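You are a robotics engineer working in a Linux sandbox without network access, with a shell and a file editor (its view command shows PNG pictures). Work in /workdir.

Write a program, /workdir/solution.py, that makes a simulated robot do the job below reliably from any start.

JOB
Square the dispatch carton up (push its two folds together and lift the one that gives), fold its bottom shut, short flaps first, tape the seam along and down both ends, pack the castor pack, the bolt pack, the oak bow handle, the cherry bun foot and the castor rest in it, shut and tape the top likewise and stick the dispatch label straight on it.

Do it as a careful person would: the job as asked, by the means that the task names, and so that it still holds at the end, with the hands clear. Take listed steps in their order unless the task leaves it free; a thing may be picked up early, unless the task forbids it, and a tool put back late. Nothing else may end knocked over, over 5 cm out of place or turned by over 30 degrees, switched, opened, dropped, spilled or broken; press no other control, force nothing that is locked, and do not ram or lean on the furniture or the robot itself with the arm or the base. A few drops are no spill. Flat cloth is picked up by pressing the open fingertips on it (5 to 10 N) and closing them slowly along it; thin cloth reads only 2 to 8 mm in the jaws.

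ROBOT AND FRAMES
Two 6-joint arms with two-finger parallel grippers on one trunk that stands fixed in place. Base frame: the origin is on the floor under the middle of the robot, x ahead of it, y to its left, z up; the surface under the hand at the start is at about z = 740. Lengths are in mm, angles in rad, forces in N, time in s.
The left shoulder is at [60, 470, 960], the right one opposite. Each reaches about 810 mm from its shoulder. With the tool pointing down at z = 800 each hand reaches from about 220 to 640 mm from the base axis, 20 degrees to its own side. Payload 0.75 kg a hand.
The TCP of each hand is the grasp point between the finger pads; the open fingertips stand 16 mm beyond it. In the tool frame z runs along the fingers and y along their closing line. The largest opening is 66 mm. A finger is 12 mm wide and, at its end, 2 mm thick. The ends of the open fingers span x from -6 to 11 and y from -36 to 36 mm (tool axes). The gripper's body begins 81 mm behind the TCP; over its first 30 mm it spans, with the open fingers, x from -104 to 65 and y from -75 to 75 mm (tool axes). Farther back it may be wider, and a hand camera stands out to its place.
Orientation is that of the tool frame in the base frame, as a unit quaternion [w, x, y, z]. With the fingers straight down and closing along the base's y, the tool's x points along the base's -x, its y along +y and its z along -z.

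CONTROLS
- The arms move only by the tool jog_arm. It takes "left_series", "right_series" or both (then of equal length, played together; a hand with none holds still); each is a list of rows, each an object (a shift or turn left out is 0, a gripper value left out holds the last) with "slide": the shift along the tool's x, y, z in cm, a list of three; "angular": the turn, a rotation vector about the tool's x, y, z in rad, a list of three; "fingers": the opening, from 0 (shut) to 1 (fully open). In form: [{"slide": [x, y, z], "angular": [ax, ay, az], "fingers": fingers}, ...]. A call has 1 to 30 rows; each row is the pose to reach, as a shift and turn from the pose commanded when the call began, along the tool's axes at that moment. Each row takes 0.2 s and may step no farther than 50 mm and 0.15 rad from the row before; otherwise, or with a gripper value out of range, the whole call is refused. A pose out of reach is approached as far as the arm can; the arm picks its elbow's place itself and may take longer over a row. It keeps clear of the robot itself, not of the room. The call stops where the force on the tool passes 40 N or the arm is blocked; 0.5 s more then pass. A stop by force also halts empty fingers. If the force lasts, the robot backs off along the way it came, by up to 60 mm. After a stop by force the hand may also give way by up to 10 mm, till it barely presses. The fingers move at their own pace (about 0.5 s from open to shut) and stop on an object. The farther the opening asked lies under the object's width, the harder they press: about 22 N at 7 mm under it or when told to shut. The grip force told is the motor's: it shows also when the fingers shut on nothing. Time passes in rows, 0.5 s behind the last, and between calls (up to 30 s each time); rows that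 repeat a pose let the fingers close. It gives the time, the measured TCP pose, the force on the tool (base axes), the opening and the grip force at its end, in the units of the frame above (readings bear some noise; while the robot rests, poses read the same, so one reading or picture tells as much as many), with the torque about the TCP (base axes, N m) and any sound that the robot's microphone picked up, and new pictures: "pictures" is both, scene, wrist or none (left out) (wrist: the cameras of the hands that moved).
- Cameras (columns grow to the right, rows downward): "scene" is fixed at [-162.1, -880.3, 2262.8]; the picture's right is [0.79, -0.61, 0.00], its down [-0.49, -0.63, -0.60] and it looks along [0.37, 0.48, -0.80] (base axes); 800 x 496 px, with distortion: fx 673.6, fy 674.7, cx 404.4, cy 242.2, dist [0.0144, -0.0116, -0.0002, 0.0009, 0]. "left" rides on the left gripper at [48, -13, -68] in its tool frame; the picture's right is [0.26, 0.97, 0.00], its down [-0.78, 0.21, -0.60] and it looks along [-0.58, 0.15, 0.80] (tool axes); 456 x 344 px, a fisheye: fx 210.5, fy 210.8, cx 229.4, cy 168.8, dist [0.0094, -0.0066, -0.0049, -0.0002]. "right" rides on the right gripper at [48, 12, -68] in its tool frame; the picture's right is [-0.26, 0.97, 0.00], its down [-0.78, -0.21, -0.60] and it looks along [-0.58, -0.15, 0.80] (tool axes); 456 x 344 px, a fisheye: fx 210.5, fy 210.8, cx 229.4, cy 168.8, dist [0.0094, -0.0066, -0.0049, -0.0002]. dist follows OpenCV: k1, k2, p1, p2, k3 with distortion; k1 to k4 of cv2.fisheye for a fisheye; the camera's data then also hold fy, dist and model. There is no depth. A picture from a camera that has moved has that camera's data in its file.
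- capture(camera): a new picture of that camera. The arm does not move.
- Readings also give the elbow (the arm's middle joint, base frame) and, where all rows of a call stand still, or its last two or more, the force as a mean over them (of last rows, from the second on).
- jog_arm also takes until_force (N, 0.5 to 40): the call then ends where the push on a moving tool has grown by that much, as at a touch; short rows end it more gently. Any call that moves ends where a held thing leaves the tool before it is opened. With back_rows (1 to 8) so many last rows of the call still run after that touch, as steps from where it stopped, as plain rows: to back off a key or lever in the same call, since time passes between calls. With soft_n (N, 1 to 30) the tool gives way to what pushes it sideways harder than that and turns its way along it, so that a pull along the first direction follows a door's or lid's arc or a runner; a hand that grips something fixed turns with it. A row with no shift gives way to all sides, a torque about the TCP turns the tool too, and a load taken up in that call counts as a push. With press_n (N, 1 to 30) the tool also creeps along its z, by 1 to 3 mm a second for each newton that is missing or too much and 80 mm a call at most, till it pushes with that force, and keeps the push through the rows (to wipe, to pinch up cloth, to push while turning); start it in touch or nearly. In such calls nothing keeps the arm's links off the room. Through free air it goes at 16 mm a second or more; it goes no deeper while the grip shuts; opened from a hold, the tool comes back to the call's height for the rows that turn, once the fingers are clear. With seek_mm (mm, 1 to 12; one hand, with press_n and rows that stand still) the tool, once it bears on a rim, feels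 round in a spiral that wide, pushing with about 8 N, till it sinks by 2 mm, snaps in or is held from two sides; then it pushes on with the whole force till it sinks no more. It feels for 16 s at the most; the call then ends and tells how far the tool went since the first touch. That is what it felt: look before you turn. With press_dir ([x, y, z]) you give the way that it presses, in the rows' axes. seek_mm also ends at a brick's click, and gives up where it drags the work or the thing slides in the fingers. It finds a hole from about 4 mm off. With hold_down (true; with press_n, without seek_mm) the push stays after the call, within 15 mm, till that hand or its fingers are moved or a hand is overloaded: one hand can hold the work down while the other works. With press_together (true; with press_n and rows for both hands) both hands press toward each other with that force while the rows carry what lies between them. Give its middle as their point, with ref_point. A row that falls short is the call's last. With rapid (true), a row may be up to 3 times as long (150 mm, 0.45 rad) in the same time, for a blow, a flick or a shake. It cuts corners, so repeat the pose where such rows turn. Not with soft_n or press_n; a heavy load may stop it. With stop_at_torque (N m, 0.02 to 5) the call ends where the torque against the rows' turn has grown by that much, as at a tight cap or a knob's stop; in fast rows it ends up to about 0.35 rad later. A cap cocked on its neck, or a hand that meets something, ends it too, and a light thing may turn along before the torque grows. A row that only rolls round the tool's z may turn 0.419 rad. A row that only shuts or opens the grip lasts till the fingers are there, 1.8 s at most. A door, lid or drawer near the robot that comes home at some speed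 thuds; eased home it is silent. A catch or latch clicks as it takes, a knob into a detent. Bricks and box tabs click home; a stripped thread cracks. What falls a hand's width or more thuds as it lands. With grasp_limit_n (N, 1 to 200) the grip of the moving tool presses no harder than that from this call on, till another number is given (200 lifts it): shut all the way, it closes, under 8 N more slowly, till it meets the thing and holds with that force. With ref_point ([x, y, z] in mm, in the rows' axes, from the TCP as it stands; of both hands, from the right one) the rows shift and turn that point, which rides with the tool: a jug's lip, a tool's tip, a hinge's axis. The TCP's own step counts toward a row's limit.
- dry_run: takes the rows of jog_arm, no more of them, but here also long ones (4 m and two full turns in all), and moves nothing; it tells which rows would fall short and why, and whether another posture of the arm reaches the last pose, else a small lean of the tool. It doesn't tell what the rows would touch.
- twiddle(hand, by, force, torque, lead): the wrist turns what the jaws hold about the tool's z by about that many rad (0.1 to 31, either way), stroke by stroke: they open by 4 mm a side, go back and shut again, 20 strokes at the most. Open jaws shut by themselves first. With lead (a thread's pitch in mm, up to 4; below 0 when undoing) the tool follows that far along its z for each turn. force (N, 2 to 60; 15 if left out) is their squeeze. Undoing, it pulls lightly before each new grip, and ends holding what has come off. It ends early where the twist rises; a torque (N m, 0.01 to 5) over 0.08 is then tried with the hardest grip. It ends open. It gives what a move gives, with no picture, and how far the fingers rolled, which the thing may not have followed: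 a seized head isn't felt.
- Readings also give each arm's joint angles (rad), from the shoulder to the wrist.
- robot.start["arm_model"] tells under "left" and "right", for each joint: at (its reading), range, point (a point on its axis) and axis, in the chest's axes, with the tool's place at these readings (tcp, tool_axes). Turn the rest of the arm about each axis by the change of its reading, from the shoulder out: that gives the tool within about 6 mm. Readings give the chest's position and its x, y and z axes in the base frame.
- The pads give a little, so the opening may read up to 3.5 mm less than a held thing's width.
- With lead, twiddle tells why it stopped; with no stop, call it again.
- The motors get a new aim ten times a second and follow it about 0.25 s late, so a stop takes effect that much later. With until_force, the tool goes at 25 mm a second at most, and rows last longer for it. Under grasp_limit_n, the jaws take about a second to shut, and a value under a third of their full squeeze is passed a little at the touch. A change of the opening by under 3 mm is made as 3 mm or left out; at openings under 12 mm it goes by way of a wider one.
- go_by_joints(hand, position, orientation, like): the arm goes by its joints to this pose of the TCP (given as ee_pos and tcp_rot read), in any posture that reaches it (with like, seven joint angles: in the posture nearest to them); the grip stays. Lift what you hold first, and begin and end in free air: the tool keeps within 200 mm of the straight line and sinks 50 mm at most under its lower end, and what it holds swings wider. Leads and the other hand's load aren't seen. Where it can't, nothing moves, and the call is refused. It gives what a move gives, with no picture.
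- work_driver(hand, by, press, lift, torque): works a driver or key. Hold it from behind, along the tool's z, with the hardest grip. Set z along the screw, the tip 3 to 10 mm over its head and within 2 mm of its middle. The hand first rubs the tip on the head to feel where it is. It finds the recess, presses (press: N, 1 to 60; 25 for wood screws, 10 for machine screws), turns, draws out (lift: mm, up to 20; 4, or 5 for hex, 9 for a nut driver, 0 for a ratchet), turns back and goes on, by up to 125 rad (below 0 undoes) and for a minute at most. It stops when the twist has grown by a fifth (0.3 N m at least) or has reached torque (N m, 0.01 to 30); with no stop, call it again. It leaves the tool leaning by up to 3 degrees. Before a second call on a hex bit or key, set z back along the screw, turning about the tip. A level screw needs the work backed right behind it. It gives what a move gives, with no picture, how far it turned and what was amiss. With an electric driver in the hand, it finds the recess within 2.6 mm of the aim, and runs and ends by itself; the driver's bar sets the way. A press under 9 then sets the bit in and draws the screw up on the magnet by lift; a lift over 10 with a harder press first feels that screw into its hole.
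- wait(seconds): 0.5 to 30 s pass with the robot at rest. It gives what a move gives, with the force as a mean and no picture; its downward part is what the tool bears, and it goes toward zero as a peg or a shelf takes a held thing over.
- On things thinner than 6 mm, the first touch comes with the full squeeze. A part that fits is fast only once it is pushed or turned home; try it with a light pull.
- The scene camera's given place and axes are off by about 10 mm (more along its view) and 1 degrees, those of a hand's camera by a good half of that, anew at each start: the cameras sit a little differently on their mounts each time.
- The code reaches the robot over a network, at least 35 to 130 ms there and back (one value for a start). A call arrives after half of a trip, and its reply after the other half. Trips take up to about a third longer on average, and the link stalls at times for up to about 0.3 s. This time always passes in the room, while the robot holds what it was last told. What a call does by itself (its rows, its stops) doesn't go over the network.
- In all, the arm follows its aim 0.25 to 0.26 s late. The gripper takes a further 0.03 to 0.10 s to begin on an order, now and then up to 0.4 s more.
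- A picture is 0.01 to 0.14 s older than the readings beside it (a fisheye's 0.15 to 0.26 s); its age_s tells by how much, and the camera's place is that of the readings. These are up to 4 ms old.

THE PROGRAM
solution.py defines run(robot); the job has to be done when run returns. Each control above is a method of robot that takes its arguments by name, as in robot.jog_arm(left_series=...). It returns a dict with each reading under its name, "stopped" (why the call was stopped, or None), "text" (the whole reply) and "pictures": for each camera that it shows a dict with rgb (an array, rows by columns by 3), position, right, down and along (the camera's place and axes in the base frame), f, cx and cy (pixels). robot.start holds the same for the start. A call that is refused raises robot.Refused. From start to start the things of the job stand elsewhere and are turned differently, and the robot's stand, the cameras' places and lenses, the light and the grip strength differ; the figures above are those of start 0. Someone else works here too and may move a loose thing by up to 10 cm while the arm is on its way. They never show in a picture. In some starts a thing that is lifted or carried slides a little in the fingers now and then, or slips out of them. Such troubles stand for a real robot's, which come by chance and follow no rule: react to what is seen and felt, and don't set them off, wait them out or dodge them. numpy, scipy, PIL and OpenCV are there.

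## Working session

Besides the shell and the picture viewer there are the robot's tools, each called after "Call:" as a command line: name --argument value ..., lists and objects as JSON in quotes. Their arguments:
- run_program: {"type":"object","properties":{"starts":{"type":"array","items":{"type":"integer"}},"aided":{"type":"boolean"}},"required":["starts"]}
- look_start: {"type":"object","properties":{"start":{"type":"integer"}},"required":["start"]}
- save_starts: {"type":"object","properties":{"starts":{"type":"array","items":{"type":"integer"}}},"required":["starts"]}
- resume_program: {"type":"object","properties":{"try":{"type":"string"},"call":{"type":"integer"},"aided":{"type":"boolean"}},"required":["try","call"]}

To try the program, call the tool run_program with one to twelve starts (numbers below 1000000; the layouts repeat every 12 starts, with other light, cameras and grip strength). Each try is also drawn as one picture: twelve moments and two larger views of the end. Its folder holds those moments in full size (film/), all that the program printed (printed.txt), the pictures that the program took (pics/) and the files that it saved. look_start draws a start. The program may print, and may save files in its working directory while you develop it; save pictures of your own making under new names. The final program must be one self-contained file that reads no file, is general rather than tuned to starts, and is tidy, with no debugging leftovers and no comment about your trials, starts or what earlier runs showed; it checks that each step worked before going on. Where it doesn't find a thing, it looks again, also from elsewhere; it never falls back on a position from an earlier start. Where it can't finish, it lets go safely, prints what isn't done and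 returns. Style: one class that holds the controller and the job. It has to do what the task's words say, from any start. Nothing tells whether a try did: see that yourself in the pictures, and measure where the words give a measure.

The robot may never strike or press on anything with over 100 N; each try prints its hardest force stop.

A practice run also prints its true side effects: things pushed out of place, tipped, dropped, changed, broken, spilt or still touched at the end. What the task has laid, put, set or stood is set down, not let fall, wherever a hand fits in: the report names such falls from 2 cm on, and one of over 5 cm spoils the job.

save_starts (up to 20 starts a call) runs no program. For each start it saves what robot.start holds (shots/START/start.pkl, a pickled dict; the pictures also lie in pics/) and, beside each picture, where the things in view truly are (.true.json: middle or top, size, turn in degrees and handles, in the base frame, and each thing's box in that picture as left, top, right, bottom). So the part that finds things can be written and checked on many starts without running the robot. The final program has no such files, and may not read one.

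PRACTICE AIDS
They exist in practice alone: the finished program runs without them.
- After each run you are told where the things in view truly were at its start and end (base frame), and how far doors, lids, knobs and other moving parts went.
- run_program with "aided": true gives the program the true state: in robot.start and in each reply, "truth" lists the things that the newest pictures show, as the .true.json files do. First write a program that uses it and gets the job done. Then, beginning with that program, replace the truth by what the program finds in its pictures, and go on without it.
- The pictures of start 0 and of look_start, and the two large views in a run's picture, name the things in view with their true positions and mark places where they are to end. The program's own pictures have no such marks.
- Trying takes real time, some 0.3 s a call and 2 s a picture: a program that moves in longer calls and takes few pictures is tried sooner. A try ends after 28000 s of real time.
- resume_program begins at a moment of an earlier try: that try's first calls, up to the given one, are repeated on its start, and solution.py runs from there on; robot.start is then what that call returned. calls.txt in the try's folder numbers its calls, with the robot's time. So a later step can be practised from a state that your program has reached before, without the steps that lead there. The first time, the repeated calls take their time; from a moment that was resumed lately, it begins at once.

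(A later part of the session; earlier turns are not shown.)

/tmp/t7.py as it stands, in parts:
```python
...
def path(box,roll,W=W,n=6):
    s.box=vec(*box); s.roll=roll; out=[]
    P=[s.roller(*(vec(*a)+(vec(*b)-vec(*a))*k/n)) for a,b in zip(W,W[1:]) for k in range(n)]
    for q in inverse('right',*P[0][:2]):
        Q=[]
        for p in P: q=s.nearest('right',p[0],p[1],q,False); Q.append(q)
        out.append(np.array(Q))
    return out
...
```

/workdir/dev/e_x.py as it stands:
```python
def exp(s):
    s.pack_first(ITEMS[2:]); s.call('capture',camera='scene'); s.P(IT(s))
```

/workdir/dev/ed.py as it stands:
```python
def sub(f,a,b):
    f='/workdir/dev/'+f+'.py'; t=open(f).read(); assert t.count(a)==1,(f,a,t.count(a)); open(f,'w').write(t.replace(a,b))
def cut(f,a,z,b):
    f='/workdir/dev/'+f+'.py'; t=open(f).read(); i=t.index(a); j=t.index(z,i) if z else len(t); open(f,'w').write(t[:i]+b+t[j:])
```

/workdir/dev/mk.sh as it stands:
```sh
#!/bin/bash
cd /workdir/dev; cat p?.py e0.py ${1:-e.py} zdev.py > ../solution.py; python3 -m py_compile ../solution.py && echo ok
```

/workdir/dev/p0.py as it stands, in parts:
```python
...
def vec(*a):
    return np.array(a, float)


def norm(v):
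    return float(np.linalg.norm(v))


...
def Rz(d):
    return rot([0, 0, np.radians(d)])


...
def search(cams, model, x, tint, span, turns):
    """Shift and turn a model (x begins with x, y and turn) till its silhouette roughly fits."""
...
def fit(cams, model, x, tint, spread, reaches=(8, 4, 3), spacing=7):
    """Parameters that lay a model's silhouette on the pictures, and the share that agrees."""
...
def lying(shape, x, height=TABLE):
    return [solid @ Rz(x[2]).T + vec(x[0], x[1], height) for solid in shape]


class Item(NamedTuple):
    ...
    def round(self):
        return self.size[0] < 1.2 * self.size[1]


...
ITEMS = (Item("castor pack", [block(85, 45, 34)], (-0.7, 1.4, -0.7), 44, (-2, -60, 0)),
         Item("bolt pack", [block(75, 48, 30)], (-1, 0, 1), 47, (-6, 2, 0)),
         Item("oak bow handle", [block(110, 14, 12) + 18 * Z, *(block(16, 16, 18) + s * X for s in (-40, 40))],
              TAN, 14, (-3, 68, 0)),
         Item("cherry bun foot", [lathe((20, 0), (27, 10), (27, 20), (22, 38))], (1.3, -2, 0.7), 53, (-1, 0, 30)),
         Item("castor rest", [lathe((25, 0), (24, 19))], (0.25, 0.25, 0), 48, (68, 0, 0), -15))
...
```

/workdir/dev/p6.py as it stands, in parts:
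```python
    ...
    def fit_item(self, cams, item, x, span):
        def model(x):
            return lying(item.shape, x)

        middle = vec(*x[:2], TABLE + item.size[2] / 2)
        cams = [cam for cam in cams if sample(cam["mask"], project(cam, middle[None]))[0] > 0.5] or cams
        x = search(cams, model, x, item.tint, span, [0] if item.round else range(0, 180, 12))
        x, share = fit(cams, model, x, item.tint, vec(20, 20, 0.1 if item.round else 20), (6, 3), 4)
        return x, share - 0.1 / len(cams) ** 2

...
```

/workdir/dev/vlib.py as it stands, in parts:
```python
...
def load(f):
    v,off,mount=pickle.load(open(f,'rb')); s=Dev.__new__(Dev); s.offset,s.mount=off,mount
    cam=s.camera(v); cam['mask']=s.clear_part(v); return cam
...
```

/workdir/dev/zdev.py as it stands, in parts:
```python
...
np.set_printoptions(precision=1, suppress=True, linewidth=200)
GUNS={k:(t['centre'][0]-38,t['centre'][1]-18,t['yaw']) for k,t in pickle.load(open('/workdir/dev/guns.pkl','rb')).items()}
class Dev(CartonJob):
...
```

View /tmp/a.png

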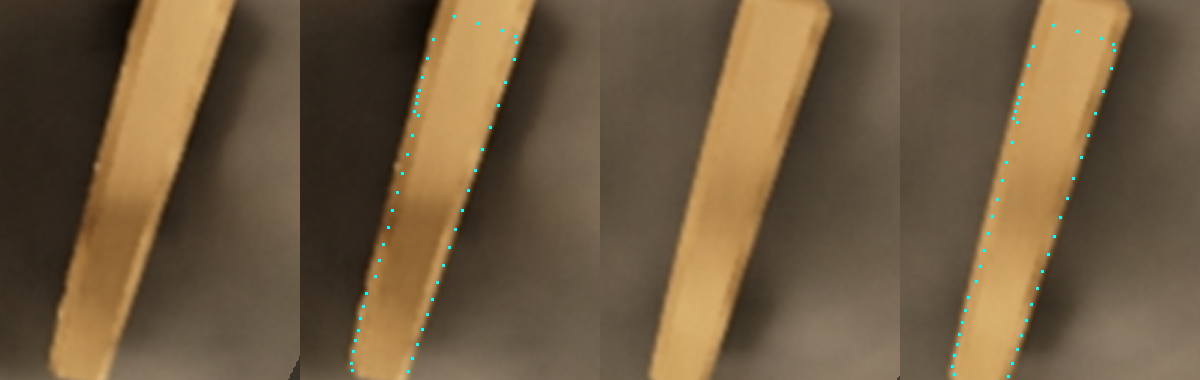

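```bash
cd /workdir && cat > /tmp/h2.py <<'E'
import sys,re,glob,os; sys.path.insert(0,'/workdir/dev')
from vlib import *
rng=np.random.default_rng(0)
res={}
for log in sorted(glob.glob('runs/08[156]_start*/log.txt')+glob.glob('runs/076_start*/log.txt')):
    for m in re.finditer(r'item (\d+) (.{8})',open(log).read()):
        f=log.replace('log.txt','views/%03d_l.pkl'%int(m[1]))
        it=next(i for i in ITEMS if i.name[:8]==m[2])
        if not os.path.exists(f) or it.round: continue
        try: cam=load(f)
        except Exception as e: continue
        t=cam['truth'].get(it.name)
        if not t: continue
        model=lambda x:lying(it.shape,x)
        for k in range(3):
            x0=vec(*t['centre'][:2],t['yaw'])+rng.normal(0,[6,6,3])
            x0=search([cam],model,x0,it.tint,36,range(0,180,12))
            for re_ in ((6,3),(14,7,3),(20,10,5,3)):
                x,q=fit([cam],model,x0,it.tint,vec(20,20,20),re_,4)
                e=Rz(-t['yaw'])[:2,:2]@(x[:2]-t['centre'][:2])
                res.setdefault((it.name,re_),[]).append((*e,q))
for k,v in res.items():
    v=np.array(v); w=v.reshape(-1,3,3)
    print(k,len(v),'rms',np.sqrt((v[:,:2]**2).mean(0)),'max',np.abs(v[:,:2]).max(0),'spread',np.ptp(w[:,:,0],axis=1).max().round(1),'q %.2f %.2f'%(v[:,2].mean(),v[:,2].min()))
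E
python3 /tmp/h2.py
```

```text
('castor pack', (6, 3)) 63 rms [8.  5.1] max [25.2 10.3] spread 9.4 q 0.91 0.63
('castor pack', (14, 7, 3)) 63 rms [8.  5.1] max [25.2 10.3] spread 11.3 q 0.92 0.67
('castor pack', (20, 10, 5, 3)) 63 rms [7.7 5.1] max [25.2 10.3] spread 11.2 q 0.93 0.66
('bolt pack', (6, 3)) 66 rms [6.3 7.7] max [20.7 30.6] spread 10.9 q 0.94 0.63
('bolt pack', (14, 7, 3)) 66 rms [6.5 7.8] max [20.7 30.5] spread 1.8 q 0.95 0.79
('bolt pack', (20, 10, 5, 3)) 66 rms [6.5 7.8] max [20.7 30.5] spread 1.2 q 0.94 0.77
('oak bow handle', (6, 3)) 72 rms [7.5 4.3] max [27.1  7. ] spread 29.6 q 0.91 0.56
('oak bow handle', (14, 7, 3)) 72 rms [6.2 4.3] max [22.4  7. ] spread 24.8 q 0.92 0.65
('oak bow handle', (20, 10, 5, 3)) 72 rms [5.3 4.3] max [18.5  7. ] spread 21.0 q 0.93 0.65
```

```bash
cd /workdir && cat dev/p2.py | sed -n 1,75p; sed -n 150,199p dev/p0.py
```

```text
    def seat(self, view, mount=None):
        """The camera in its tool's frame."""
        cam = dict(view, p=view["seat"][0], R=view["seat"][1])
        return nudged(cam, self.mount[view["hand"]] if mount is None else mount)

    def camera(self, view, offset=None, mount=None):
        """The camera in the base frame."""
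        h = view["hand"]
        p, R = forward(h, view["q"] + (self.offset[h] if offset is None else offset))[:2]
        cam = self.seat(view, mount)
        return dict(cam, p=p + R @ cam["p"], R=R @ cam["R"])

    def clear_part(self, view):
        """The part of a picture that is inside the lens circle and not behind the fingers."""
        return lens_circle(view) * ~fill(self.seat(view), finger_solids(view["opening"]), 3)

    # ------------------------------------------------------------ calibration

    def find_fingers(self, views):
        """Camera place in the tool, from the open fingers, which stay dark in all pictures."""
        image = -gaussian_filter(np.max([v["rgb"][..., 0] for v in views], 0).astype(float), 0.6)
        cam, (P, T, N), mask = self.seat(views[0], np.zeros(6)), finger_edges(), np.ones_like(image)
        shifts = grid(*[np.arange(-16, 16.1, 2)] * 3)
        best = shifts[contrast(cam, image, mask, P[::3] - shifts[:, None], T[::3], N[::3], 3).argmax()]
        return resect(nudged(cam, np.r_[best, 0, 0, 0]), image, mask, (P, T, N), (6, 4, 2),
                      vec(5, 5, 5, 10, 10, 10))

    def find_flat(self, view):
        """Rough x, y and turn of the flat carton anywhere on the table."""
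        cam, image, mask = self.camera(view), tinted(view["rgb"], TAN), self.clear_part(view)
        image = gaussian_filter(np.clip(image, 0, 110), 3)
        spots = grid(np.arange(250, 650, 12), np.arange(-200, 280, 12), [TABLE])
        best = []
        for turn in range(-48, 49, 6):
            P, T, N = placed([a[::3] for a in flat_edges()], 0, Rz(turn))
            score = contrast(cam, image, mask, P + spots[:, None], T, N, 6)
            best.append((score.max(), *spots[score.argmax()][:2], turn))
        return vec(*max(best)[1:])

    def sight_flat(self, view, flat):
        """The camera's pose as the flat carton shows it, in the carton's frame."""
        cam, image, mask = self.camera(view), tinted(view["rgb"], TAN), self.clear_part(view)
        C = Rz(flat[2])
        cam.update(p=C.T @ (cam["p"] - vec(*flat[:2], TABLE)), R=C.T @ cam["R"])
        P, T, N = (a[::2] for a in flat_edges())
        turns = grid(*[np.arange(-175, 176, 35)] * 3)
        turned = np.einsum("kji,nj->kni", Rotation.from_rotvec(turns / 1000).as_matrix(), P - cam["p"])
        score = contrast(cam, gaussian_filter(np.clip(image, 0, 110), 2), mask, turned + cam["p"], T, N, 5)
        return max((resect(nudged(cam, np.r_[0, 0, 0, turns[k]]), image, mask, flat_edges(),
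                           (12, 8, 4, 3), vec(15, 15, 15, 50, 50, 50)) for k in np.argsort(-score)[:3]),
                   key=lambda sight: sight[2])

    def adjust(self, fingers, sights, flat):
        """Joint zeros, camera mounts and the carton's place that suit all sightings best."""
        def whiten(information, spread):
            covariance = np.linalg.inv(information + 1e-6 * np.eye(6)) + np.diag(spread ** 2)
            return np.linalg.inv(np.linalg.cholesky(covariance))

        def miss(cam, seen, p=0, C=np.eye(3)):
            return np.r_[C.T @ (cam["p"] - p) - seen["p"], rotvec(C.T @ cam["R"] @ seen["R"].T) * 1000]

        tips = {h: whiten(fingers[h][1], vec(0.7, 0.7, 0.7, 4, 4, 4)) for h in HANDS}
        weights = [whiten(sight[1], vec(2, 2, 2, 5, 5, 5)) for sight in sights]
        spread = np.tile(np.r_[np.radians([1.5, 1.2, 1.2, 3, 3, 3]) * 1000, 5, 5, 5, 10, 10, 10], 2)

        def errors(x):
            own = dict(zip(HANDS, x[:24].reshape(2, 2, 6)))
            out = [x[:24] / spread, (x[24:] - flat) / 500]
            out += [tips[h] @ miss(self.seat(fingers[h][0], own[h][1]), fingers[h][0]) for h in HANDS]
            for (seen, _, _), weight in zip(sights, weights):
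                zeros, mount = own[seen["hand"]]
                out.append(weight @ miss(self.camera(seen, zeros / 1000, mount), seen,
                                        vec(*x[24:26], TABLE), Rz(x[26])))
            return np.concatenate(out)

    """Waypoint that puts the fingertips, not the TCP, at p."""
    return (p - TIP * R[:, 2], R, *rest)


# ---------------------------------------------------------------- pictures

def project(cam, points):
    """Pixels of points in a fisheye picture; cam holds the lens, the place p and the axes R."""
    c = (np.asarray(points, float) - cam["p"]) @ cam["R"]
    r = np.hypot(c[..., 0], c[..., 1]) + 1e-9
    t = np.minimum(np.arctan2(r, c[..., 2]), 1.5)
    k, t2 = cam["dist"], t * t
    s = np.where(t < 1.3, t * (1 + t2 * (k[0] + t2 * (k[1] + t2 * (k[2] + t2 * k[3])))), 2 * t) / r
    return np.stack([cam["f"] * s * c[..., 0] + cam["cx"], cam["fy"] * s * c[..., 1] + cam["cy"]], -1)


def sample(image, uv, order=1):
    return map_coordinates(image, [uv[..., 1], uv[..., 0]], order=order, cval=0)


def edge_points(edges, spacing):
    """Points, directions and outward normals along edges (from, to, outward)."""
    rows = []
    for a, b, out in edges:
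        n = max(2, round(norm(b - a) / spacing))
        rows += [(a + (b - a) * (k + 0.5) / n, unit(b - a), out) for k in range(n)]
    return tuple(np.array(rows).transpose(1, 0, 2))


def edge_normals(cam, P, T, N):
    u = project(cam, P)
    t = project(cam, P + T) - u
    n = np.stack([-t[..., 1], t[..., 0]], -1) / (np.linalg.norm(t, axis=-1, keepdims=True) + 1e-9)
    return u, n * np.sign(((project(cam, P + N) - u) * n).sum(-1, keepdims=True))


def find_edges(cam, image, mask, P, T, N, reach, least=12):
    """Where the image falls off most steeply, within reach pixels across each edge point."""
    u, n = edge_normals(cam, P, T, N)
    s = np.arange(-reach - 1.5, reach + 1.6, 0.5)
    uv = u[:, None] + s[None, :, None] * n[:, None]
    v, m = sample(image, uv), sample(mask, uv, 0) > 0
    fall = (v[:, :-4] - v[:, 4:]) * (m[:, :-4] & m[:, 4:])
    s = s[2:-2]
    k = np.clip((fall * (1 - 0.3 * (s / reach) ** 2)).argmax(1), 1, len(s) - 2)
    a, b, c = (fall[np.arange(len(k)), k + d] for d in (-1, 0, 1))
    shift = s[k] + np.clip(0.25 * (a - c) / np.minimum(a - 2 * b + c, -1e-6), -0.5, 0.5)
    seen = m[:, m.shape[1] // 2]
    return u + shift[:, None] * n, n, seen & (b > least) & (a > 0) & (c > 0), seen
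```

```bash
cd /workdir && sed -i "s#sorted(glob.glob('runs/08\[156\]_start\*/log.txt')+glob.glob('runs/076_start\*/log.txt'))#sorted(glob.glob('runs/08[56]_start*/log.txt'))#" /tmp/h2.py && sed -i "s#res.setdefault((it.name,re_),\[\]).append((\*e,q))#res.setdefault((it.name,re_),[]).append((*e,q)); (it.grip==14 and k==0) and print(f[5:],re_,e,'%.2f'%q)#" /tmp/h2.py && python3 /tmp/h2.py; grep -n "def sight" -A8 dev/p2.py | tail -12
```

```text
085_start23/views/222_l.pkl (6, 3) [-6.5 -2.8] 0.92
085_start23/views/222_l.pkl (14, 7, 3) [-6.5 -2.8] 0.92
085_start23/views/222_l.pkl (20, 10, 5, 3) [-6.4 -2.8] 0.92
085_start24/views/246_l.pkl (6, 3) [-4.5  3.7] 0.96
085_start24/views/246_l.pkl (14, 7, 3) [-4.5  3.7] 0.96
085_start24/views/246_l.pkl (20, 10, 5, 3) [-4.4  3.7] 0.97
085_start24/views/263_l.pkl (6, 3) [-3.1  3.1] 0.99
085_start24/views/263_l.pkl (14, 7, 3) [-3.1  3.1] 0.97
085_start24/views/263_l.pkl (20, 10, 5, 3) [-3.2  3.1] 0.97
085_start26/views/215_l.pkl (6, 3) [ 2.2 -5.1] 0.95
085_start26/views/215_l.pkl (14, 7, 3) [ 2.2 -5.1] 0.99
085_start26/views/215_l.pkl (20, 10, 5, 3) [ 2.1 -5.1] 0.97
085_start31/views/215_l.pkl (6, 3) [-3.5  1.4] 0.91
085_start31/views/215_l.pkl (14, 7, 3) [-3.4  1.4] 0.91
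085_start31/views/215_l.pkl (20, 10, 5, 3) [-3.6  1.4] 0.91
085_start33/views/233_l.pkl (6, 3) [-0.9 -5.9] 0.98
085_start33/views/233_l.pkl (14, 7, 3) [-0.9 -5.8] 0.98
085_start33/views/233_l.pkl (20, 10, 5, 3) [-0.9 -5.9] 0.96
085_start34/views/214_l.pkl (6, 3) [-1.7  5.6] 0.91
085_start34/views/214_l.pkl (14, 7, 3) [-1.8  5.7] 0.92
085_start34/views/214_l.pkl (20, 10, 5, 3) [-1.8  5.6] 0.92
085_start34/views/229_l.pkl (6, 3) [-2.3  6.9] 0.92
085_start34/views/229_l.pkl (14, 7, 3) [-2.4  7. ] 0.93
085_start34/views/229_l.pkl (20, 10, 5, 3) [-2.3  6.9] 0.92
085_start35/views/222_l.pkl (6, 3) [-5. -3.] 0.97
085_start35/views/222_l.pkl (14, 7, 3) [-4.9 -3. ] 0.96
085_start35/views/222_l.pkl (20, 10, 5, 3) [-4.9 -3. ] 0.96
085_start39/views/216_l.pkl (6, 3) [2.5 0.5] 0.84
085_start39/views/216_l.pkl (14, 7, 3) [-4.5  0.4] 0.89
085_start39/views/216_l.pkl (20, 10, 5, 3) [-4.6  0.4] 0.89
086_start34/views/214_l.pkl (6, 3) [3.1 5.8] 0.89
086_start34/views/214_l.pkl (14, 7, 3) [-1.8  5.9] 0.93
086_start34/views/214_l.pkl (20, 10, 5, 3) [-1.8  5.9] 0.93
086_start34/views/229_l.pkl (6, 3) [-4.8  5.8] 0.93
086_start34/views/229_l.pkl (14, 7, 3) [-4.7  5.8] 0.93
086_start34/views/229_l.pkl (20, 10, 5, 3) [-4.8  5.9] 0.93
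('castor pack', (6, 3)) 27 rms [6.2 3.6] max [12.8  6.2] spread 10.1 q 0.90 0.67
('castor pack', (14, 7, 3)) 27 rms [5.7 3.6] max [9.1 6.2] spread 0.1 q 0.91 0.67
('castor pack', (20, 10, 5, 3)) 27 rms [5.7 3.6] max [9.1 6.2] spread 4.2 q 0.91 0.66
('bolt pack', (6, 3)) 24 rms [5.6 4.4] max [12.5  6.6] spread 10.0 q 0.94 0.72
('bolt pack', (14, 7, 3)) 24 rms [5.1 4.4] max [8.7 6.6] spread 1.1 q 0.95 0.80
('bolt pack', (20, 10, 5, 3)) 24 rms [5.1 4.4] max [8.7 6.6] spread 0.0 q 0.95 0.82
('oak bow handle', (6, 3)) 36 rms [5.7 4.5] max [18.2  7. ] spread 17.5 q 0.91 0.73
('oak bow handle', (14, 7, 3)) 36 rms [4.9 4.6] max [14.8  7. ] spread 12.6 q 0.93 0.78
('oak bow handle', (20, 10, 5, 3)) 36 rms [4.  4.6] max [9.2 7. ] spread 7.1 q 0.93 0.81
47-        turned = np.einsum("kji,nj->kni", Rotation.from_rotvec(turns / 1000).as_matrix(), P - cam["p"])
48-        score = contrast(cam, gaussian_filter(np.clip(image, 0, 110), 2), mask, turned + cam["p"], T, N, 5)
--
118:    def sight(self, h):
119-        view = self.look(h)
120-        return dict(self.camera(view), mask=self.clear_part(view))
121-
122-    def peek(self, target, eyes, up=15):
123-        """Pictures of a target from each hand's eye point, or from as near to it as the arm gets."""
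124-        def merit(h, way):
125-            room = gap(way[0] + HAND_OUTLINE @ way[1].T, self.box, self.bulk)
126-            return self.posture(h, [way])[0] - 0.1 * way[1][2, 2] + min(0, room - 40) / 50
```

```bash
cd /workdir && python3 - <<'E'
import sys; sys.path.insert(0,'/workdir/dev')
from ed import *
sub('p6','''        x, share = fit(cams, model, x, item.tint, vec(20, 20, 0.1 if item.round else 20), (6, 3), 4)
''','''        scale = min(cam["f"] / norm(cam["p"] - middle) for cam in cams)
        reaches = np.unique(np.maximum(scale * vec(0, 3.5, 7, 14), 3).round())[::-1]
        x, share = fit(cams, model, x, item.tint, vec(20, 20, 0.1 if item.round else 20), reaches, 4)
''')
E
sh dev/mk.sh e_x.py; cat dev/tsurvey.py | head -30; python3 dev/mock.py runs/085_start39 214 | tail -1
```

```text
ok
"""tsurvey.py RUN n n n : survey on recorded views"""
import sys; sys.path.insert(0,'/workdir/dev')
from vlib import *
run=sys.argv[1]; cams=[load(f'{run}/views/{int(n):03d}_l.pkl') for n in sys.argv[2:]]
sn=pickle.load(open(f'{run}/snaps/{int(sys.argv[2])-1}.pkl','rb'))[1]
s=CartonJob.__new__(CartonJob); s.__dict__.update({k:sn[k] for k in('box','roll','rack','bends')})
cams=[dict(c,mask=c['mask']*~fill(c,s.solids,5)) for c in cams]
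T={k:v for c in cams for k,v in c['truth'].items()}; T={**sn['truth'],**T}
for it in ITEMS:
    t=time.time(); s.spot_item(cams,it); print(f'{it.name[:11]:11}',*[f"{q:.2f}@{norm(x[:2]-T[it.name]['centre'][:2]):.0f}" for x,q in s.cands if x is not None],'%.1fs'%(time.time()-t),end=' | ')
print()
real 0 s, sim 443 s
```

```bash
cd /workdir && for r in runs/085_start{23,24,26,31,33,34,35,39}; do n=$(grep -m1 "item .* castor p" $r/log.txt | awk '{print $2}'); v=$(ls $r/views | grep _l | sed 's/_l.pkl//' | awk -v n=$n '$1+0<n' | tail -3 | tr '\n' ' '); echo "$r $n: $v"; done
```

```text
runs/085_start23 191: 184 187 189 
runs/085_start24 220: 213 216 218 
runs/085_start26 191: 184 187 189 
runs/085_start31 191: 184 187 189 
runs/085_start33 209: 195 198 200 
runs/085_start34 190: 183 186 188 
runs/085_start35 191: 184 187 189 
runs/085_start39 192: 185 188 190 
```

```bash
cd /workdir && python3 dev/tsurvey.py runs/085_start23 187 189; python3 dev/tsurvey.py runs/085_start24 216 218; python3 dev/tsurvey.py runs/085_start26 187 189; python3 dev/tsurvey.py runs/085_start31 187 189;  python3 dev/tsurvey.py runs/085_start33 198 200; python3 dev/tsurvey.py runs/085_start34 186 188; python3 dev/tsurvey.py runs/085_start35 187 189; python3 dev/tsurvey.py runs/085_start39 188 190
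```

```text
castor pack 0.82@10 0.73@8 1.9s | bolt pack   0.97@9 0.97@9 0.97@9 1.9s | oak bow han 0.89@6 0.88@6 0.88@6 2.1s | cherry bun  0.97@11 0.97@11 1.7s | castor rest 0.90@12 0.57@309 0.40@471 1.9s | 
castor pack 0.83@9 0.83@9 2.0s | bolt pack   0.97@6 0.97@6 0.97@6 2.0s | oak bow han 0.84@7 0.84@7 0.46@519 2.1s | cherry bun  0.97@4 0.97@4 0.29@191 1.6s | castor rest 0.73@11 0.52@147 0.38@445 1.8s | 
castor pack 0.94@6 0.94@6 0.93@6 1.8s | bolt pack   0.97@8 0.97@8 0.90@8 1.8s | oak bow han 0.84@7 0.84@7 0.57@445 2.1s | cherry bun  0.87@7 0.87@7 0.15@454 1.7s | castor rest 0.88@9 0.52@197 0.41@454 1.9s | 
castor pack 0.97@4 0.97@4 1.8s | bolt pack   0.90@4 0.90@4 1.7s | oak bow han 0.83@4 0.83@4 0.36@289 2.1s | cherry bun  0.97@4 1.7s | castor rest 0.83@5 0.45@156 0.36@331 1.7s | 
castor pack 0.93@10 0.93@10 0.93@10 1.6s | bolt pack   0.90@11 0.90@11 0.90@11 1.7s | oak bow han 0.91@11 0.91@11 0.22@340 2.1s | cherry bun  0.97@9 1.8s | castor rest 0.91@10 0.39@149 0.37@228 2.0s | 
castor pack 0.96@10 0.96@10 1.9s | bolt pack   0.97@10 0.97@10 1.8s | oak bow han 0.92@10 0.81@10 0.47@546 2.1s | cherry bun  0.83@10 0.83@10 0.06@469 1.7s | castor rest 0.84@10 0.45@322 0.44@145 1.6s | 
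castor pack 0.92@9 0.92@9 0.87@9 1.8s | bolt pack   0.97@8 0.97@8 1.8s | oak bow han 0.88@5 0.88@5 0.81@5 2.1s | cherry bun  0.96@10 1.7s | castor rest 0.90@11 0.56@317 0.37@310 1.6s | 
castor pack 0.80@4 0.79@4 1.6s | bolt pack   0.94@3 0.93@3 0.81@3 1.7s | oak bow han 0.89@5 0.80@5 0.49@488 2.0s | cherry bun  0.75@4 0.19@574 0.19@452 1.7s | castor rest 0.59@3 0.59@3 0.39@273 1.9s | 
```

```bash
cd /workdir && cat dev/p5.py; sed -n '/fold_short_flaps t/,/fold_long/p' runs/085_start24/log.txt | head -20 | cut -c1-200; sed -n '/^\[345\]/,$p;/fit 345/,/!! bare/p' runs/085_start24/log.txt | head -60 | cut -c1-170
```

```text
    # ------------------------------------------------------------ taping

    def locate(self, cams, model, x, tint, span, turn):
        """Pose of a thing on the table within a span and a turn from x, and how well it fits."""
        if self.roll is not None:
            cams = [dict(cam, mask=cam["mask"] * ~fill(cam, self.solids, 5)) for cam in cams]
        if span > 40:
            x = search(cams, model, x, tint, span, np.arange(-turn, turn + 1, 8))
        x = search(cams, model, x, tint, 30, range(-8, 9, 4))
        return fit(cams, model, x, tint, vec(20, 20, 10, 10)[:len(x)], (8, 4, 3), 5)

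    def find_thing(self, name, model, tint, places):
        """Look for a thing of the table's right part at one place after the other."""
        for x, y in places:
            eye = vec(np.clip(x - 40, 330, 500), y, 1090)
            cams = self.peek(vec(x, y, TABLE + 40), {"right": eye}, 18)
            spot, share = max((self.locate(cams, model, vec(x + ahead, y, 0), tint, 120, 48)
                               for ahead in (-70, 70)), key=lambda found: found[1])
            self.P('   find', name, spot, share)
            if share > 0.65:
                return spot
        raise Trouble(f"the {name} was not found")

    def find_gun(self):
        return self.find_thing("tape gun", gun_solids, TAN, ((450, -350), (540, -330), (380, -400), (480, -480)))

    def gun_ways(self, gun):
        """The poses that grip the lying gun's handle and raise it. Held level it would droop in a
        weak grip, so its nose stays on the table till it points well down."""
        def ways(turn):
            C, back = Rz(gun[2] + turn), max(0, gun[0] - 450)
            return [(vec(*gun[:2], TABLE) + C @ vec(-back * pitch / 50, 0, 186 * sind(pitch) + 23 * cosd(pitch) + up),
                     C @ leaning(0, 33 - pitch, 180)) for pitch, up in [*((p, 0) for p in range(0, 51, 5)), (50, 100)]]

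        def merit(turn):
            _, q, margin = self.posture("right", ways(turn)[::-1])
            return min(0.1, margin) - abs(turn) / 1000 - (q is None or q[4] < 0)

        return ways(max(range(-16, 9, 4), key=merit))

    def take_gun(self):
        h, gun = "right", self.find_gun()
        ways = self.gun_ways(gun)
        self.swing({h: [(ways[0][0] + 130 * Z - 30 * X, ways[0][1], 48), *ways]}, hold=1)
        for up in (68, 0):
            seen, share = self.locate([self.sight(h)], gun_solids, gun, TAN, 30, 0)
            self.P('   near', seen - gun, share)
            if share < 0.45 or norm(seen[:2] - gun[:2]) > 15:
                raise Trouble("the tape gun is not where it was")
            if up:
                gun, ways = seen, self.gun_ways(seen)
            p, R = ways[0]
            self.move({h: [(p + up * (Z - X / 3), R)]}, step=20)
        self.grip({h: 0}, 4)
        if abs(self.width(h) - HANDLE) > 5:
            self.grip({h: 48})
            raise Trouble("the tape gun's handle was missed")
        self.gun_rest, self.gun_park = self.gun_rest or (p - 5 * X, R), ways[-1]
        self.load[h] = (5.5, R.T @ Rz(gun[2]) @ vec(55, 20, 0))
        self.hold_gun_at(GUN_GRIP)
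        self.move({h: ways[1:]}, step=15)
        self.measure_gun()

    @staticmethod
    def gun_in_tool(x):
        """Place and axes of the gripped gun: x tells how far it has slid ahead and across, and its
        angles to the fingers and to their pads."""
        A = Ry(x[2]) @ np.column_stack([Z, -Y, X]) @ Rz(x[3])
        return A @ vec(x[0], 0, x[1]), A

    def hold_gun_at(self, x):
        p, A = self.gun_in_tool(x)
        self.gun, self.gun_grip = (p + A @ ROLLER, A), x
        self.contact["right"], self.carried["right"] = self.gun[0], p + GUN_OUTLINE @ A.T

    def measure_gun(self, pressed=False):
        """See by its handle and the hub of its roll how the gun sits in the fingers, in which it slides
        and swivels; tells where on the carton the roller is. While pressed it also rocks in the pads."""
        def model(x):
            p, A = self.gun_in_tool(x)
            return [p + HUB @ A.T, p + STOCK @ A.T]

        if self.width("right") < HANDLE / 2:
            raise Trouble("the tape gun has slipped out")
        cam, x, best = self.seat(self.look("right")), self.gun_grip, 0.6
        cam["mask"] = lens_circle(cam) * (np.indices(cam["rgb"].shape[:2])[0] < cam["cy"] + 40)
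        for guess in ((0, 0, 0, 0), (0, 0, 0, 7), (0, 0, 0, -7), (0, 0, -10, 0), (0, 0, 10, 0), (12, 0, 0, 0),
                      (0, 0, -20, 0), (0, 0, 20, 0)):
            seen, share = fit([cam], model, self.gun_grip + guess, RED, vec(1, 0.5, 5, 2), (16, 8, 4), 3)
            if share > best:
                x, best = seen, share
            if best > 0.85:
                break
        self.hold_gun_at(np.r_[x[:3], self.gun_grip[3]] if pressed else x)
        (p, R), (place, A) = self.pose("right"), self.gun_in_tool(x)
        self.P('   in hand', x, '%.2f' % best, self.on_box(p + R @ (place + A @ ROLLER))); self.showgun('measured')
        return self.on_box(p + R @ (place + A @ ROLLER))

    def put_gun_back(self):
        h, (p, R) = "right", self.gun_rest
        self.swing({h: [(vec(p[0], min(p[1], -365), TABLE + 230), R), (p, R)]}, hold=1)
        self.measure_gun()
        self.move({h: [(p + 40 * Z, R)]}, step=20)
        self.move({h: [(p, R)]}, step=8)
        self.forget_load(h)
        self.grip({h: 0}, 2)
        self.grip({h: 50})
        self.gun_rest = None
        self.move({h: [(p + 40 * Z - 14 * X, R), (p + 150 * Z - 30 * X, R)]}, step=20)

    def roller(self, along, up, lean, push=(0, 0)):
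        """The gun with its roller over the seam; it leans forward and pushes (along, up)."""
        roller, A = self.gun
        S = Rz(self.box[2])
        R = S @ Rz(180) @ Ry(-lean) @ np.column_stack([-Z, X, -Y]) @ A.T
        p = vec(*self.box[:2], TABLE) + S @ vec(along, 0, self.rim + up)
        return p - R @ roller, R, 0, S @ vec(push[0], 0, push[1])

    def tape(self):
        """Up one end, along the seam and down the other end, where leaning the gun back cuts."""
        def astride(up, push=0):
            return self.finger((45 + up / 5, 0, self.rim + 6 + up), leaning(180, 33), FULL_OPEN, (0, 0, -push))

        def aside(up, push=0):
            return self.finger((45, -62, self.rim + 4 + up), Rx(35) @ leaning(180, 25), 0, (0, 0, -push))

        def roll(*ways, step=10, look=True):
            self.move({"right": [self.roller(*way) for way in ways]}, step=step)
            if not look: self.showgun(ways[-1])
            return look and self.measure_gun(pressed=True)

        def course():
            return [self.roller(*way) for way in (
                (-185, -10, -35), (-135, -60, -35), (-120, 16, -5), (-60, 13, 20), (60, 13, 25), (140, -5, 62),
                (135, -48, 62), (170, 20, 30))]

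        if abs(self.gun_grip[2] - 55) > 12 or self.posture("right", course())[2] < -0.03:
            raise Trouble("the tape gun sits badly in the hand")
        self.swing({"left": [astride(85), astride(0), aside(0)]})
        self.move({"left": [astride(50)]})
        self.make_up("left")
        self.move({"left": [astride(30, 2), astride(0, 9), astride(0, 14)]}, step=10)
        self.P('   astride %.0f' % self.on_box(self.tip("left"))[2])
        if not -10 < self.on_box(self.tip("left"))[2] < 20:
            raise Trouble("the flaps could not be held down")
        self.expect(self.roll, self.upper, (90, 90))
        self.swing({"right": course()})
        self.measure_gun()
        roll((-160, -56, -35), step=20, look=False)
        roll((-135, -54, -35), (-135, -52, -35, (8, 1)), look=False)
        roll((-135, -45, -35, (8, 3)), (-135, -6, -25, (7, 3)))
        roll((-134, 12, -15, (3, 3)), look=False)
        for up in (17, 22, 27, 32):
            if roll((-124, up, -5, (2, 0)))[2] > 8:
                break
        if roll((-114, 13, 5, (2, -8)), (-95, 13, 15, (2, -14)), (-65, 13, 20, (2, -14)))[0] < -110:
            raise Trouble("the roller has caught on the carton's edge")
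        self.move({"left": [astride(0), astride(20), aside(25), aside(5)]}, step=20)
        self.move({"left": [aside(0, 4), aside(0, 15)]}, step=10)
        roll((0, 13, 22, (2, -14)), (20, 13, 23, (2, -14)), step=15)
        roll((60, 13, 25, (2, -13)), (100, 13, 35, (2, -11)), step=15)
        roll((114, 13, 48, (2, -7)), (126, 12, 56, (2, -5)), (135, 4, 62, (1, -4)), look=False)
        for lead in (0, 8, 16, 24, 32):
            if roll((136 + lead, -9, 62, (-1, -3)))[2] < -5:
                break
        roll((135, -12, 62, (-9, -2)), (135, -50, 62, (-9, -2)), look=False)
        before = len(self.heard)
        for lean, push in ((52, 7), (48, 7), (44, 7), (40, 7), (36, 7), (44, 10), (50, 10), (40, 10)):
            if "snap" not in self.heard[before:]:
                roll((135, -52, lean, (-push, -1)), look=False)
        roll((165, -50, 35), (170, 20, 30), step=20, look=False)
        self.trim["left"] = np.zeros(6)
        self.move({"left": [aside(0), aside(30), aside(120)]}, step=25)
        if "snap" not in self.heard[before:]:
            raise Trouble("the tape was not cut")

    def bare_spots(self):
        """How many spots along the seam and down both ends show in a picture, but not the tape's colour."""
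        def model(x):
            return carton(np.r_[x, 0], self.roll, self.bends)

        self.find_box()
        S, top = Rz(self.box[2]), vec(*self.box[:2], TABLE + self.rim)
        cams = self.peek(top - 60 * Z, {h: top + S @ vec(235 * SIDE[h], 40, 130) for h in HANDS}, 10)
        cams += self.peek(top, {"left": top + S @ vec(50, 40, 220)})
        spots = [(along, 0, BOARD) for along in range(-85, 86, 17)]
        spots = vec(*spots, *((side * (LENGTH / 2 + BOARD), 0, -down) for side in (-1, 1) for down in (14, 23, 32)))
        glow = np.full(len(spots), np.nan)
        for cam in cams:
            x, share = fit([cam], model, self.box, TAN, vec(8, 8, 3), (12, 6, 3))
            S, top = Rz(x[2]), vec(*x[:2], TABLE + self.rim)
            uv = project(cam, top + (spots[:, None] + np.outer((-45, -8, 8, 45), Y)) @ S.T)
            red, blue = (sample(tinted(cam["rgb"], tint), uv) for tint in (X, Z))
            colour = (red - blue) / (red + blue + 1)
            faces = (spots[:, 2] > 0) | (spots[:, 0] * ((cam["p"] - top) @ S[:, 0]) > LENGTH ** 2 / 3)
            seen = faces & (sample(cam["mask"], uv, 0) > 0).all(1)
            glow = np.fmax(glow, np.where(seen, colour[:, 1:3].min(1) - colour[:, ::3].mean(1), np.nan))
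            self.P('   view', x - self.box, '%.2f' % share)
        self.P('   glow', (glow * 100).round())
        return int(np.sum(glow < 0.08))
[67] fold_short_flaps t=142.6 C[304, -12, 876] y-88 t90 a=87.7 lbo=93 rbo=93 
   fit 78 [417.4 -83.7 134.3  -1. ] q0.84 err [-6.6 -2.2 -0.7] [-2.6 -2.1  1.4] [2.1 0.7 1.1]
[78] shift t=166.6 C[360, -140, 876] y-45 t90 a=87.7 lbo=88 rbo=88 
[87] flat 5 t=179.8 C[353, -148, 876] y-46 t90 a=88.2 babo=90 fbo=3 lbo=90 rbo=90 
  >> 88 stopped in row 11 (right hand): the held thing left the tool; the commanded pose is now the measured one
  !! g a move ended early: stopped in row 11 (right hand): the held thing left the tool; the commanded pose is now the measured one
   fit 94 [ 401.6 -106.3  131.9   -1.7] q0.82 err [-4.9 -1.8 -0.1] [-0.6 -1.2  0.6] [1.  1.  0.7]
   fit 94 [ 401.4 -106.4  132.    -1.4] q0.70 err [-5.1 -1.9  0. ] [-0.7 -1.3  0.3] [1.2 1.7 1.1]
   fit 104 [419.1 -78.6 135.9  -0.7] q0.73 err [-6.4 -2.1 -0.1] [-2.5 -1.4  1.1] [1.3 0.6 0.6]
[104] shift t=212.4 C[363, -137, 876] y-44 t90 a=87.7 babo=51 lbo=88 rbo=90 
[113] flat 6 t=225.3 C[360, -139, 876] y-45 t90 a=87.8 babo=90 lbo=90 rbo=90 
[120] flat 1 t=234.6 C[359, -141, 876] y-45 t90 a=87.7 babo=90 fbo=90 ft=5 lbo=90 rbo=90 
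   fit 125 [416.4 -81.5 133.7   1. ] q0.85 err [-6.6 -1.5 -0.3] [-1.7 -1.8  1.3] [0.9 1.3 0.6]
[125] fold_long_flaps t=244.2 C[360, -140, 876] y-46 t90 a=89 babo=53 fbo=51 lbo=88 rbo=88 
[315] fold_short_flaps t=610.2 C[487, -14, 792] y-90 t90 a=89.1 lbo=90 lt=88 rt=88 
   fit 324 [416.4 -85.6 135.8  -0.5] q0.83 err [-6.1 -3.6  0.8] [-1.3  0.2  0.3] [ 0.7  0.2 -0.1]
[324] shift t=630.2 C[483, -20, 792] y-45 t90 a=89.1 lbo=90 lt=88 rt=88 
[333] flat 4 t=643.6 C[479, -23, 792] y-45 t90 a=89.1 fbo=90 ft=90 lbo=90 lt=90 rt=90 
[340] flat 1 t=653.0 C[479, -23, 792] y-45 t90 a=89.1 babo=90 bat=90 fbo=90 ft=90 lt=90 rt=90 
   fit 345 [412.8 -88.6 135.5  -1.8] q0.82 err [-5.7 -3.1  0.5] [ 0.5 -0.8  0.2] [-0.7  1.  -0.1]
   fit 345 [412.8 -88.6 135.5  -1.8] q0.82 err [-5.7 -3.1  0.5] [ 0.5 -0.8  0.2] [-0.7  1.  -0.1]
   fit 345 [413.4 -88.6 135.9  -0.5] q0.46 err [-5.1 -3.1  0.9] [ 0.  -1.1 -0.1] [ 0.4  0.6 -0.3]
[345] fold_long_flaps t=662.5 C[479, -23, 792] y-45 t90 a=89.1 bat=51 ft=53 lbo=90 lt=88 rt=88 
[345] fold_long_flaps t=662.5 C[479, -23, 792] y-45 t90 a=89.1 bat=51 ft=53 lbo=90 lt=88 rt=88 
   find tape gun [ 503.2 -339.     1.5] 0.9855072463768116
   find tape gun [ 503.2 -339.     1.5] 0.9855072463768116
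   near [0.4 1.2 0.3] 0.9019607843137255
   near [0.4 1.2 0.3] 0.9019607843137255
   near [0.5 0.9 0.3] 0.8548387096774194
   near [0.5 0.9 0.3] 0.8548387096774194
   in hand [ 1.4 11.2 52.5  0.7] 0.97 [-303.1   91.8   10.9]
   in hand [ 1.4 11.2 52.5  0.7] 0.97 [-303.1   91.8   10.9]
355 measured g55 tw-0.8 true [-309.   96.   14.] model [-303.   92.   11.] F [ 0.1 -1.1 -6.4]
355 measured g55 tw-0.8 true [-309.   96.   14.] model [-303.   92.   11.] F [ 0.1 -1.1 -6.4]
   fit 358 [415.1 -90.2 136.2  -1.8] q0.93 err [-2.4 -5.7  1.2]
   fit 358 [415.1 -90.2 136.2  -1.8] q0.93 err [-2.4 -5.7  1.2]
   astride 4
   astride 4
   in hand [ 2.  11.4 52.   1.1] 0.92 [-185.8   -3.4   -7.9]
   in hand [ 2.  11.4 52.   1.1] 0.92 [-185.8   -3.4   -7.9]
363 measured g53 tw-0.4 true [-183.    0.   -2.] model [-186.   -3.   -8.] F [ 3.9  2.3 -4. ]
363 measured g53 tw-0.4 true [-183.    0.   -2.] model [-186.   -3.   -8.] F [ 3.9  2.3 -4. ]
364 (-160, -56, -35) g53 tw-0.2 true [-158.    2.  -49.] model [-159.   -2.  -54.] F [-0.5  0.9 -3. ]
364 (-160, -56, -35) g53 tw-0.2 true [-158.    2.  -49.] model [-159.   -2.  -54.] F [-0.5  0.9 -3. ]
  >> 365 heard: rip, snap, rip
  >> 365 heard: rip, snap, rip
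365 (-135, -52, -35, (8, 1)) g54 tw5.9 true [-135.    1.  -57.] model [-124.   -4.  -48.] F [-8.3 -2.8 -5.5]
365 (-135, -52, -35, (8, 1)) g54 tw5.9 true [-135.    1.  -57.] model [-124.   -4.  -48.] F [-8.3 -2.8 -5.5]
  >> 366 heard: snap, rip
  >> 366 heard: snap, rip
   in hand [ 2.5 11.4 51.9  9.9] 0.91 [-139.6   -7.2  -15.7]
   in hand [ 2.5 11.4 51.9  9.9] 0.91 [-139.6   -7.2  -15.7]
367 measured g54 tw8.2 true [-135.   -2.  -11.] model [-116.   -7.    0.] F [-6.2 -3.6 -5.3]
367 measured g54 tw8.2 true [-135.   -2.  -11.] model [-116.   -7.    0.] F [-6.2 -3.6 -5.3]
368 (-134, 12, -15, (3, 3)) g51 tw-0.7 true [-110.  -11.   19.] model [-116.   -6.   17.] F [-4.4 -4.1 -4.5]
368 (-134, 12, -15, (3, 3)) g51 tw-0.7 true [-110.  -11.   19.] model [-116.   -6.   17.] F [-4.4 -4.1 -4.5]
   in hand [ 6.6 11.2 51.9  0.4] 0.94 [-110.1   -2.8   11.8]
   in hand [ 6.6 11.2 51.9  0.4] 0.94 [-110.1   -2.8   11.8]
370 measured g51 tw-0.3 true [-108.   -6.   15.] model [-112.   -3.   11.] F [-2.4 -4.3 -3.2]
370 measured g51 tw-0.3 true [-108.   -6.   15.] model [-112.   -3.   11.] F [-2.4 -4.3 -3.2]
  >> 371 heard: snap, rip, rip
  >> 371 heard: snap, rip, rip
   in hand [ 6.7 10.  53.3  0.9] 0.91 [-56.2   4.9   9.4]
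   in hand [ 6.7 10.  53.3  0.9] 0.91 [-56.2   4.9   9.4]
372 measured g52 tw-0.7 true [-49.   1.  11.] model [-57.   5.   9.] F [-0.6 -0.2  7.3]
372 measured g52 tw-0.7 true [-49.   1.  11.] model [-57.   5.   9.] F [-0.6 -0.2  7.3]
  >> 375 heard: rip, rip
  >> 375 heard: rip, rip
   in hand [ 6.3  9.9 53.6  3.1] 0.94 [20.   1.4 10.3]
   in hand [ 6.3  9.9 53.6  3.1] 0.94 [20.   1.4 10.3]
376 measured g53 tw1.1 true [28.  1. 11.] model [27.  1.  9.] F [-1.   1.5  5.6]
376 measured g53 tw1.1 true [28.  1. 11.] model [27.  1.  9.] F [-1.   1.5  5.6]
  >> 377 heard: rip, rip
  >> 377 heard: rip, rip
   in hand [ 5.9 10.1 53.1  3. ] 0.78 [102.8   0.1  12. ]
   in hand [ 5.9 10.1 53.1  3. ] 0.78 [102.8   0.1  12. ]
378 measured g54 tw1.7 true [109.   3.  11.] model [109.   0.   9.] F [-1.7  1.8  3.4]
378 measured g54 tw1.7 true [109.   3.  11.] model [109.   0.   9.] F [-1.7  1.8  3.4]
379 (135, 4, 62, (1, -4)) g53 tw-0.6 true [145.   6.  -7.] model [141.   2.  -2.] F [-3.6  3.3 -4.3]
379 (135, 4, 62, (1, -4)) g53 tw-0.6 true [145.   6.  -7.] model [141.   2.  -2.] F [-3.6  3.3 -4.3]
```

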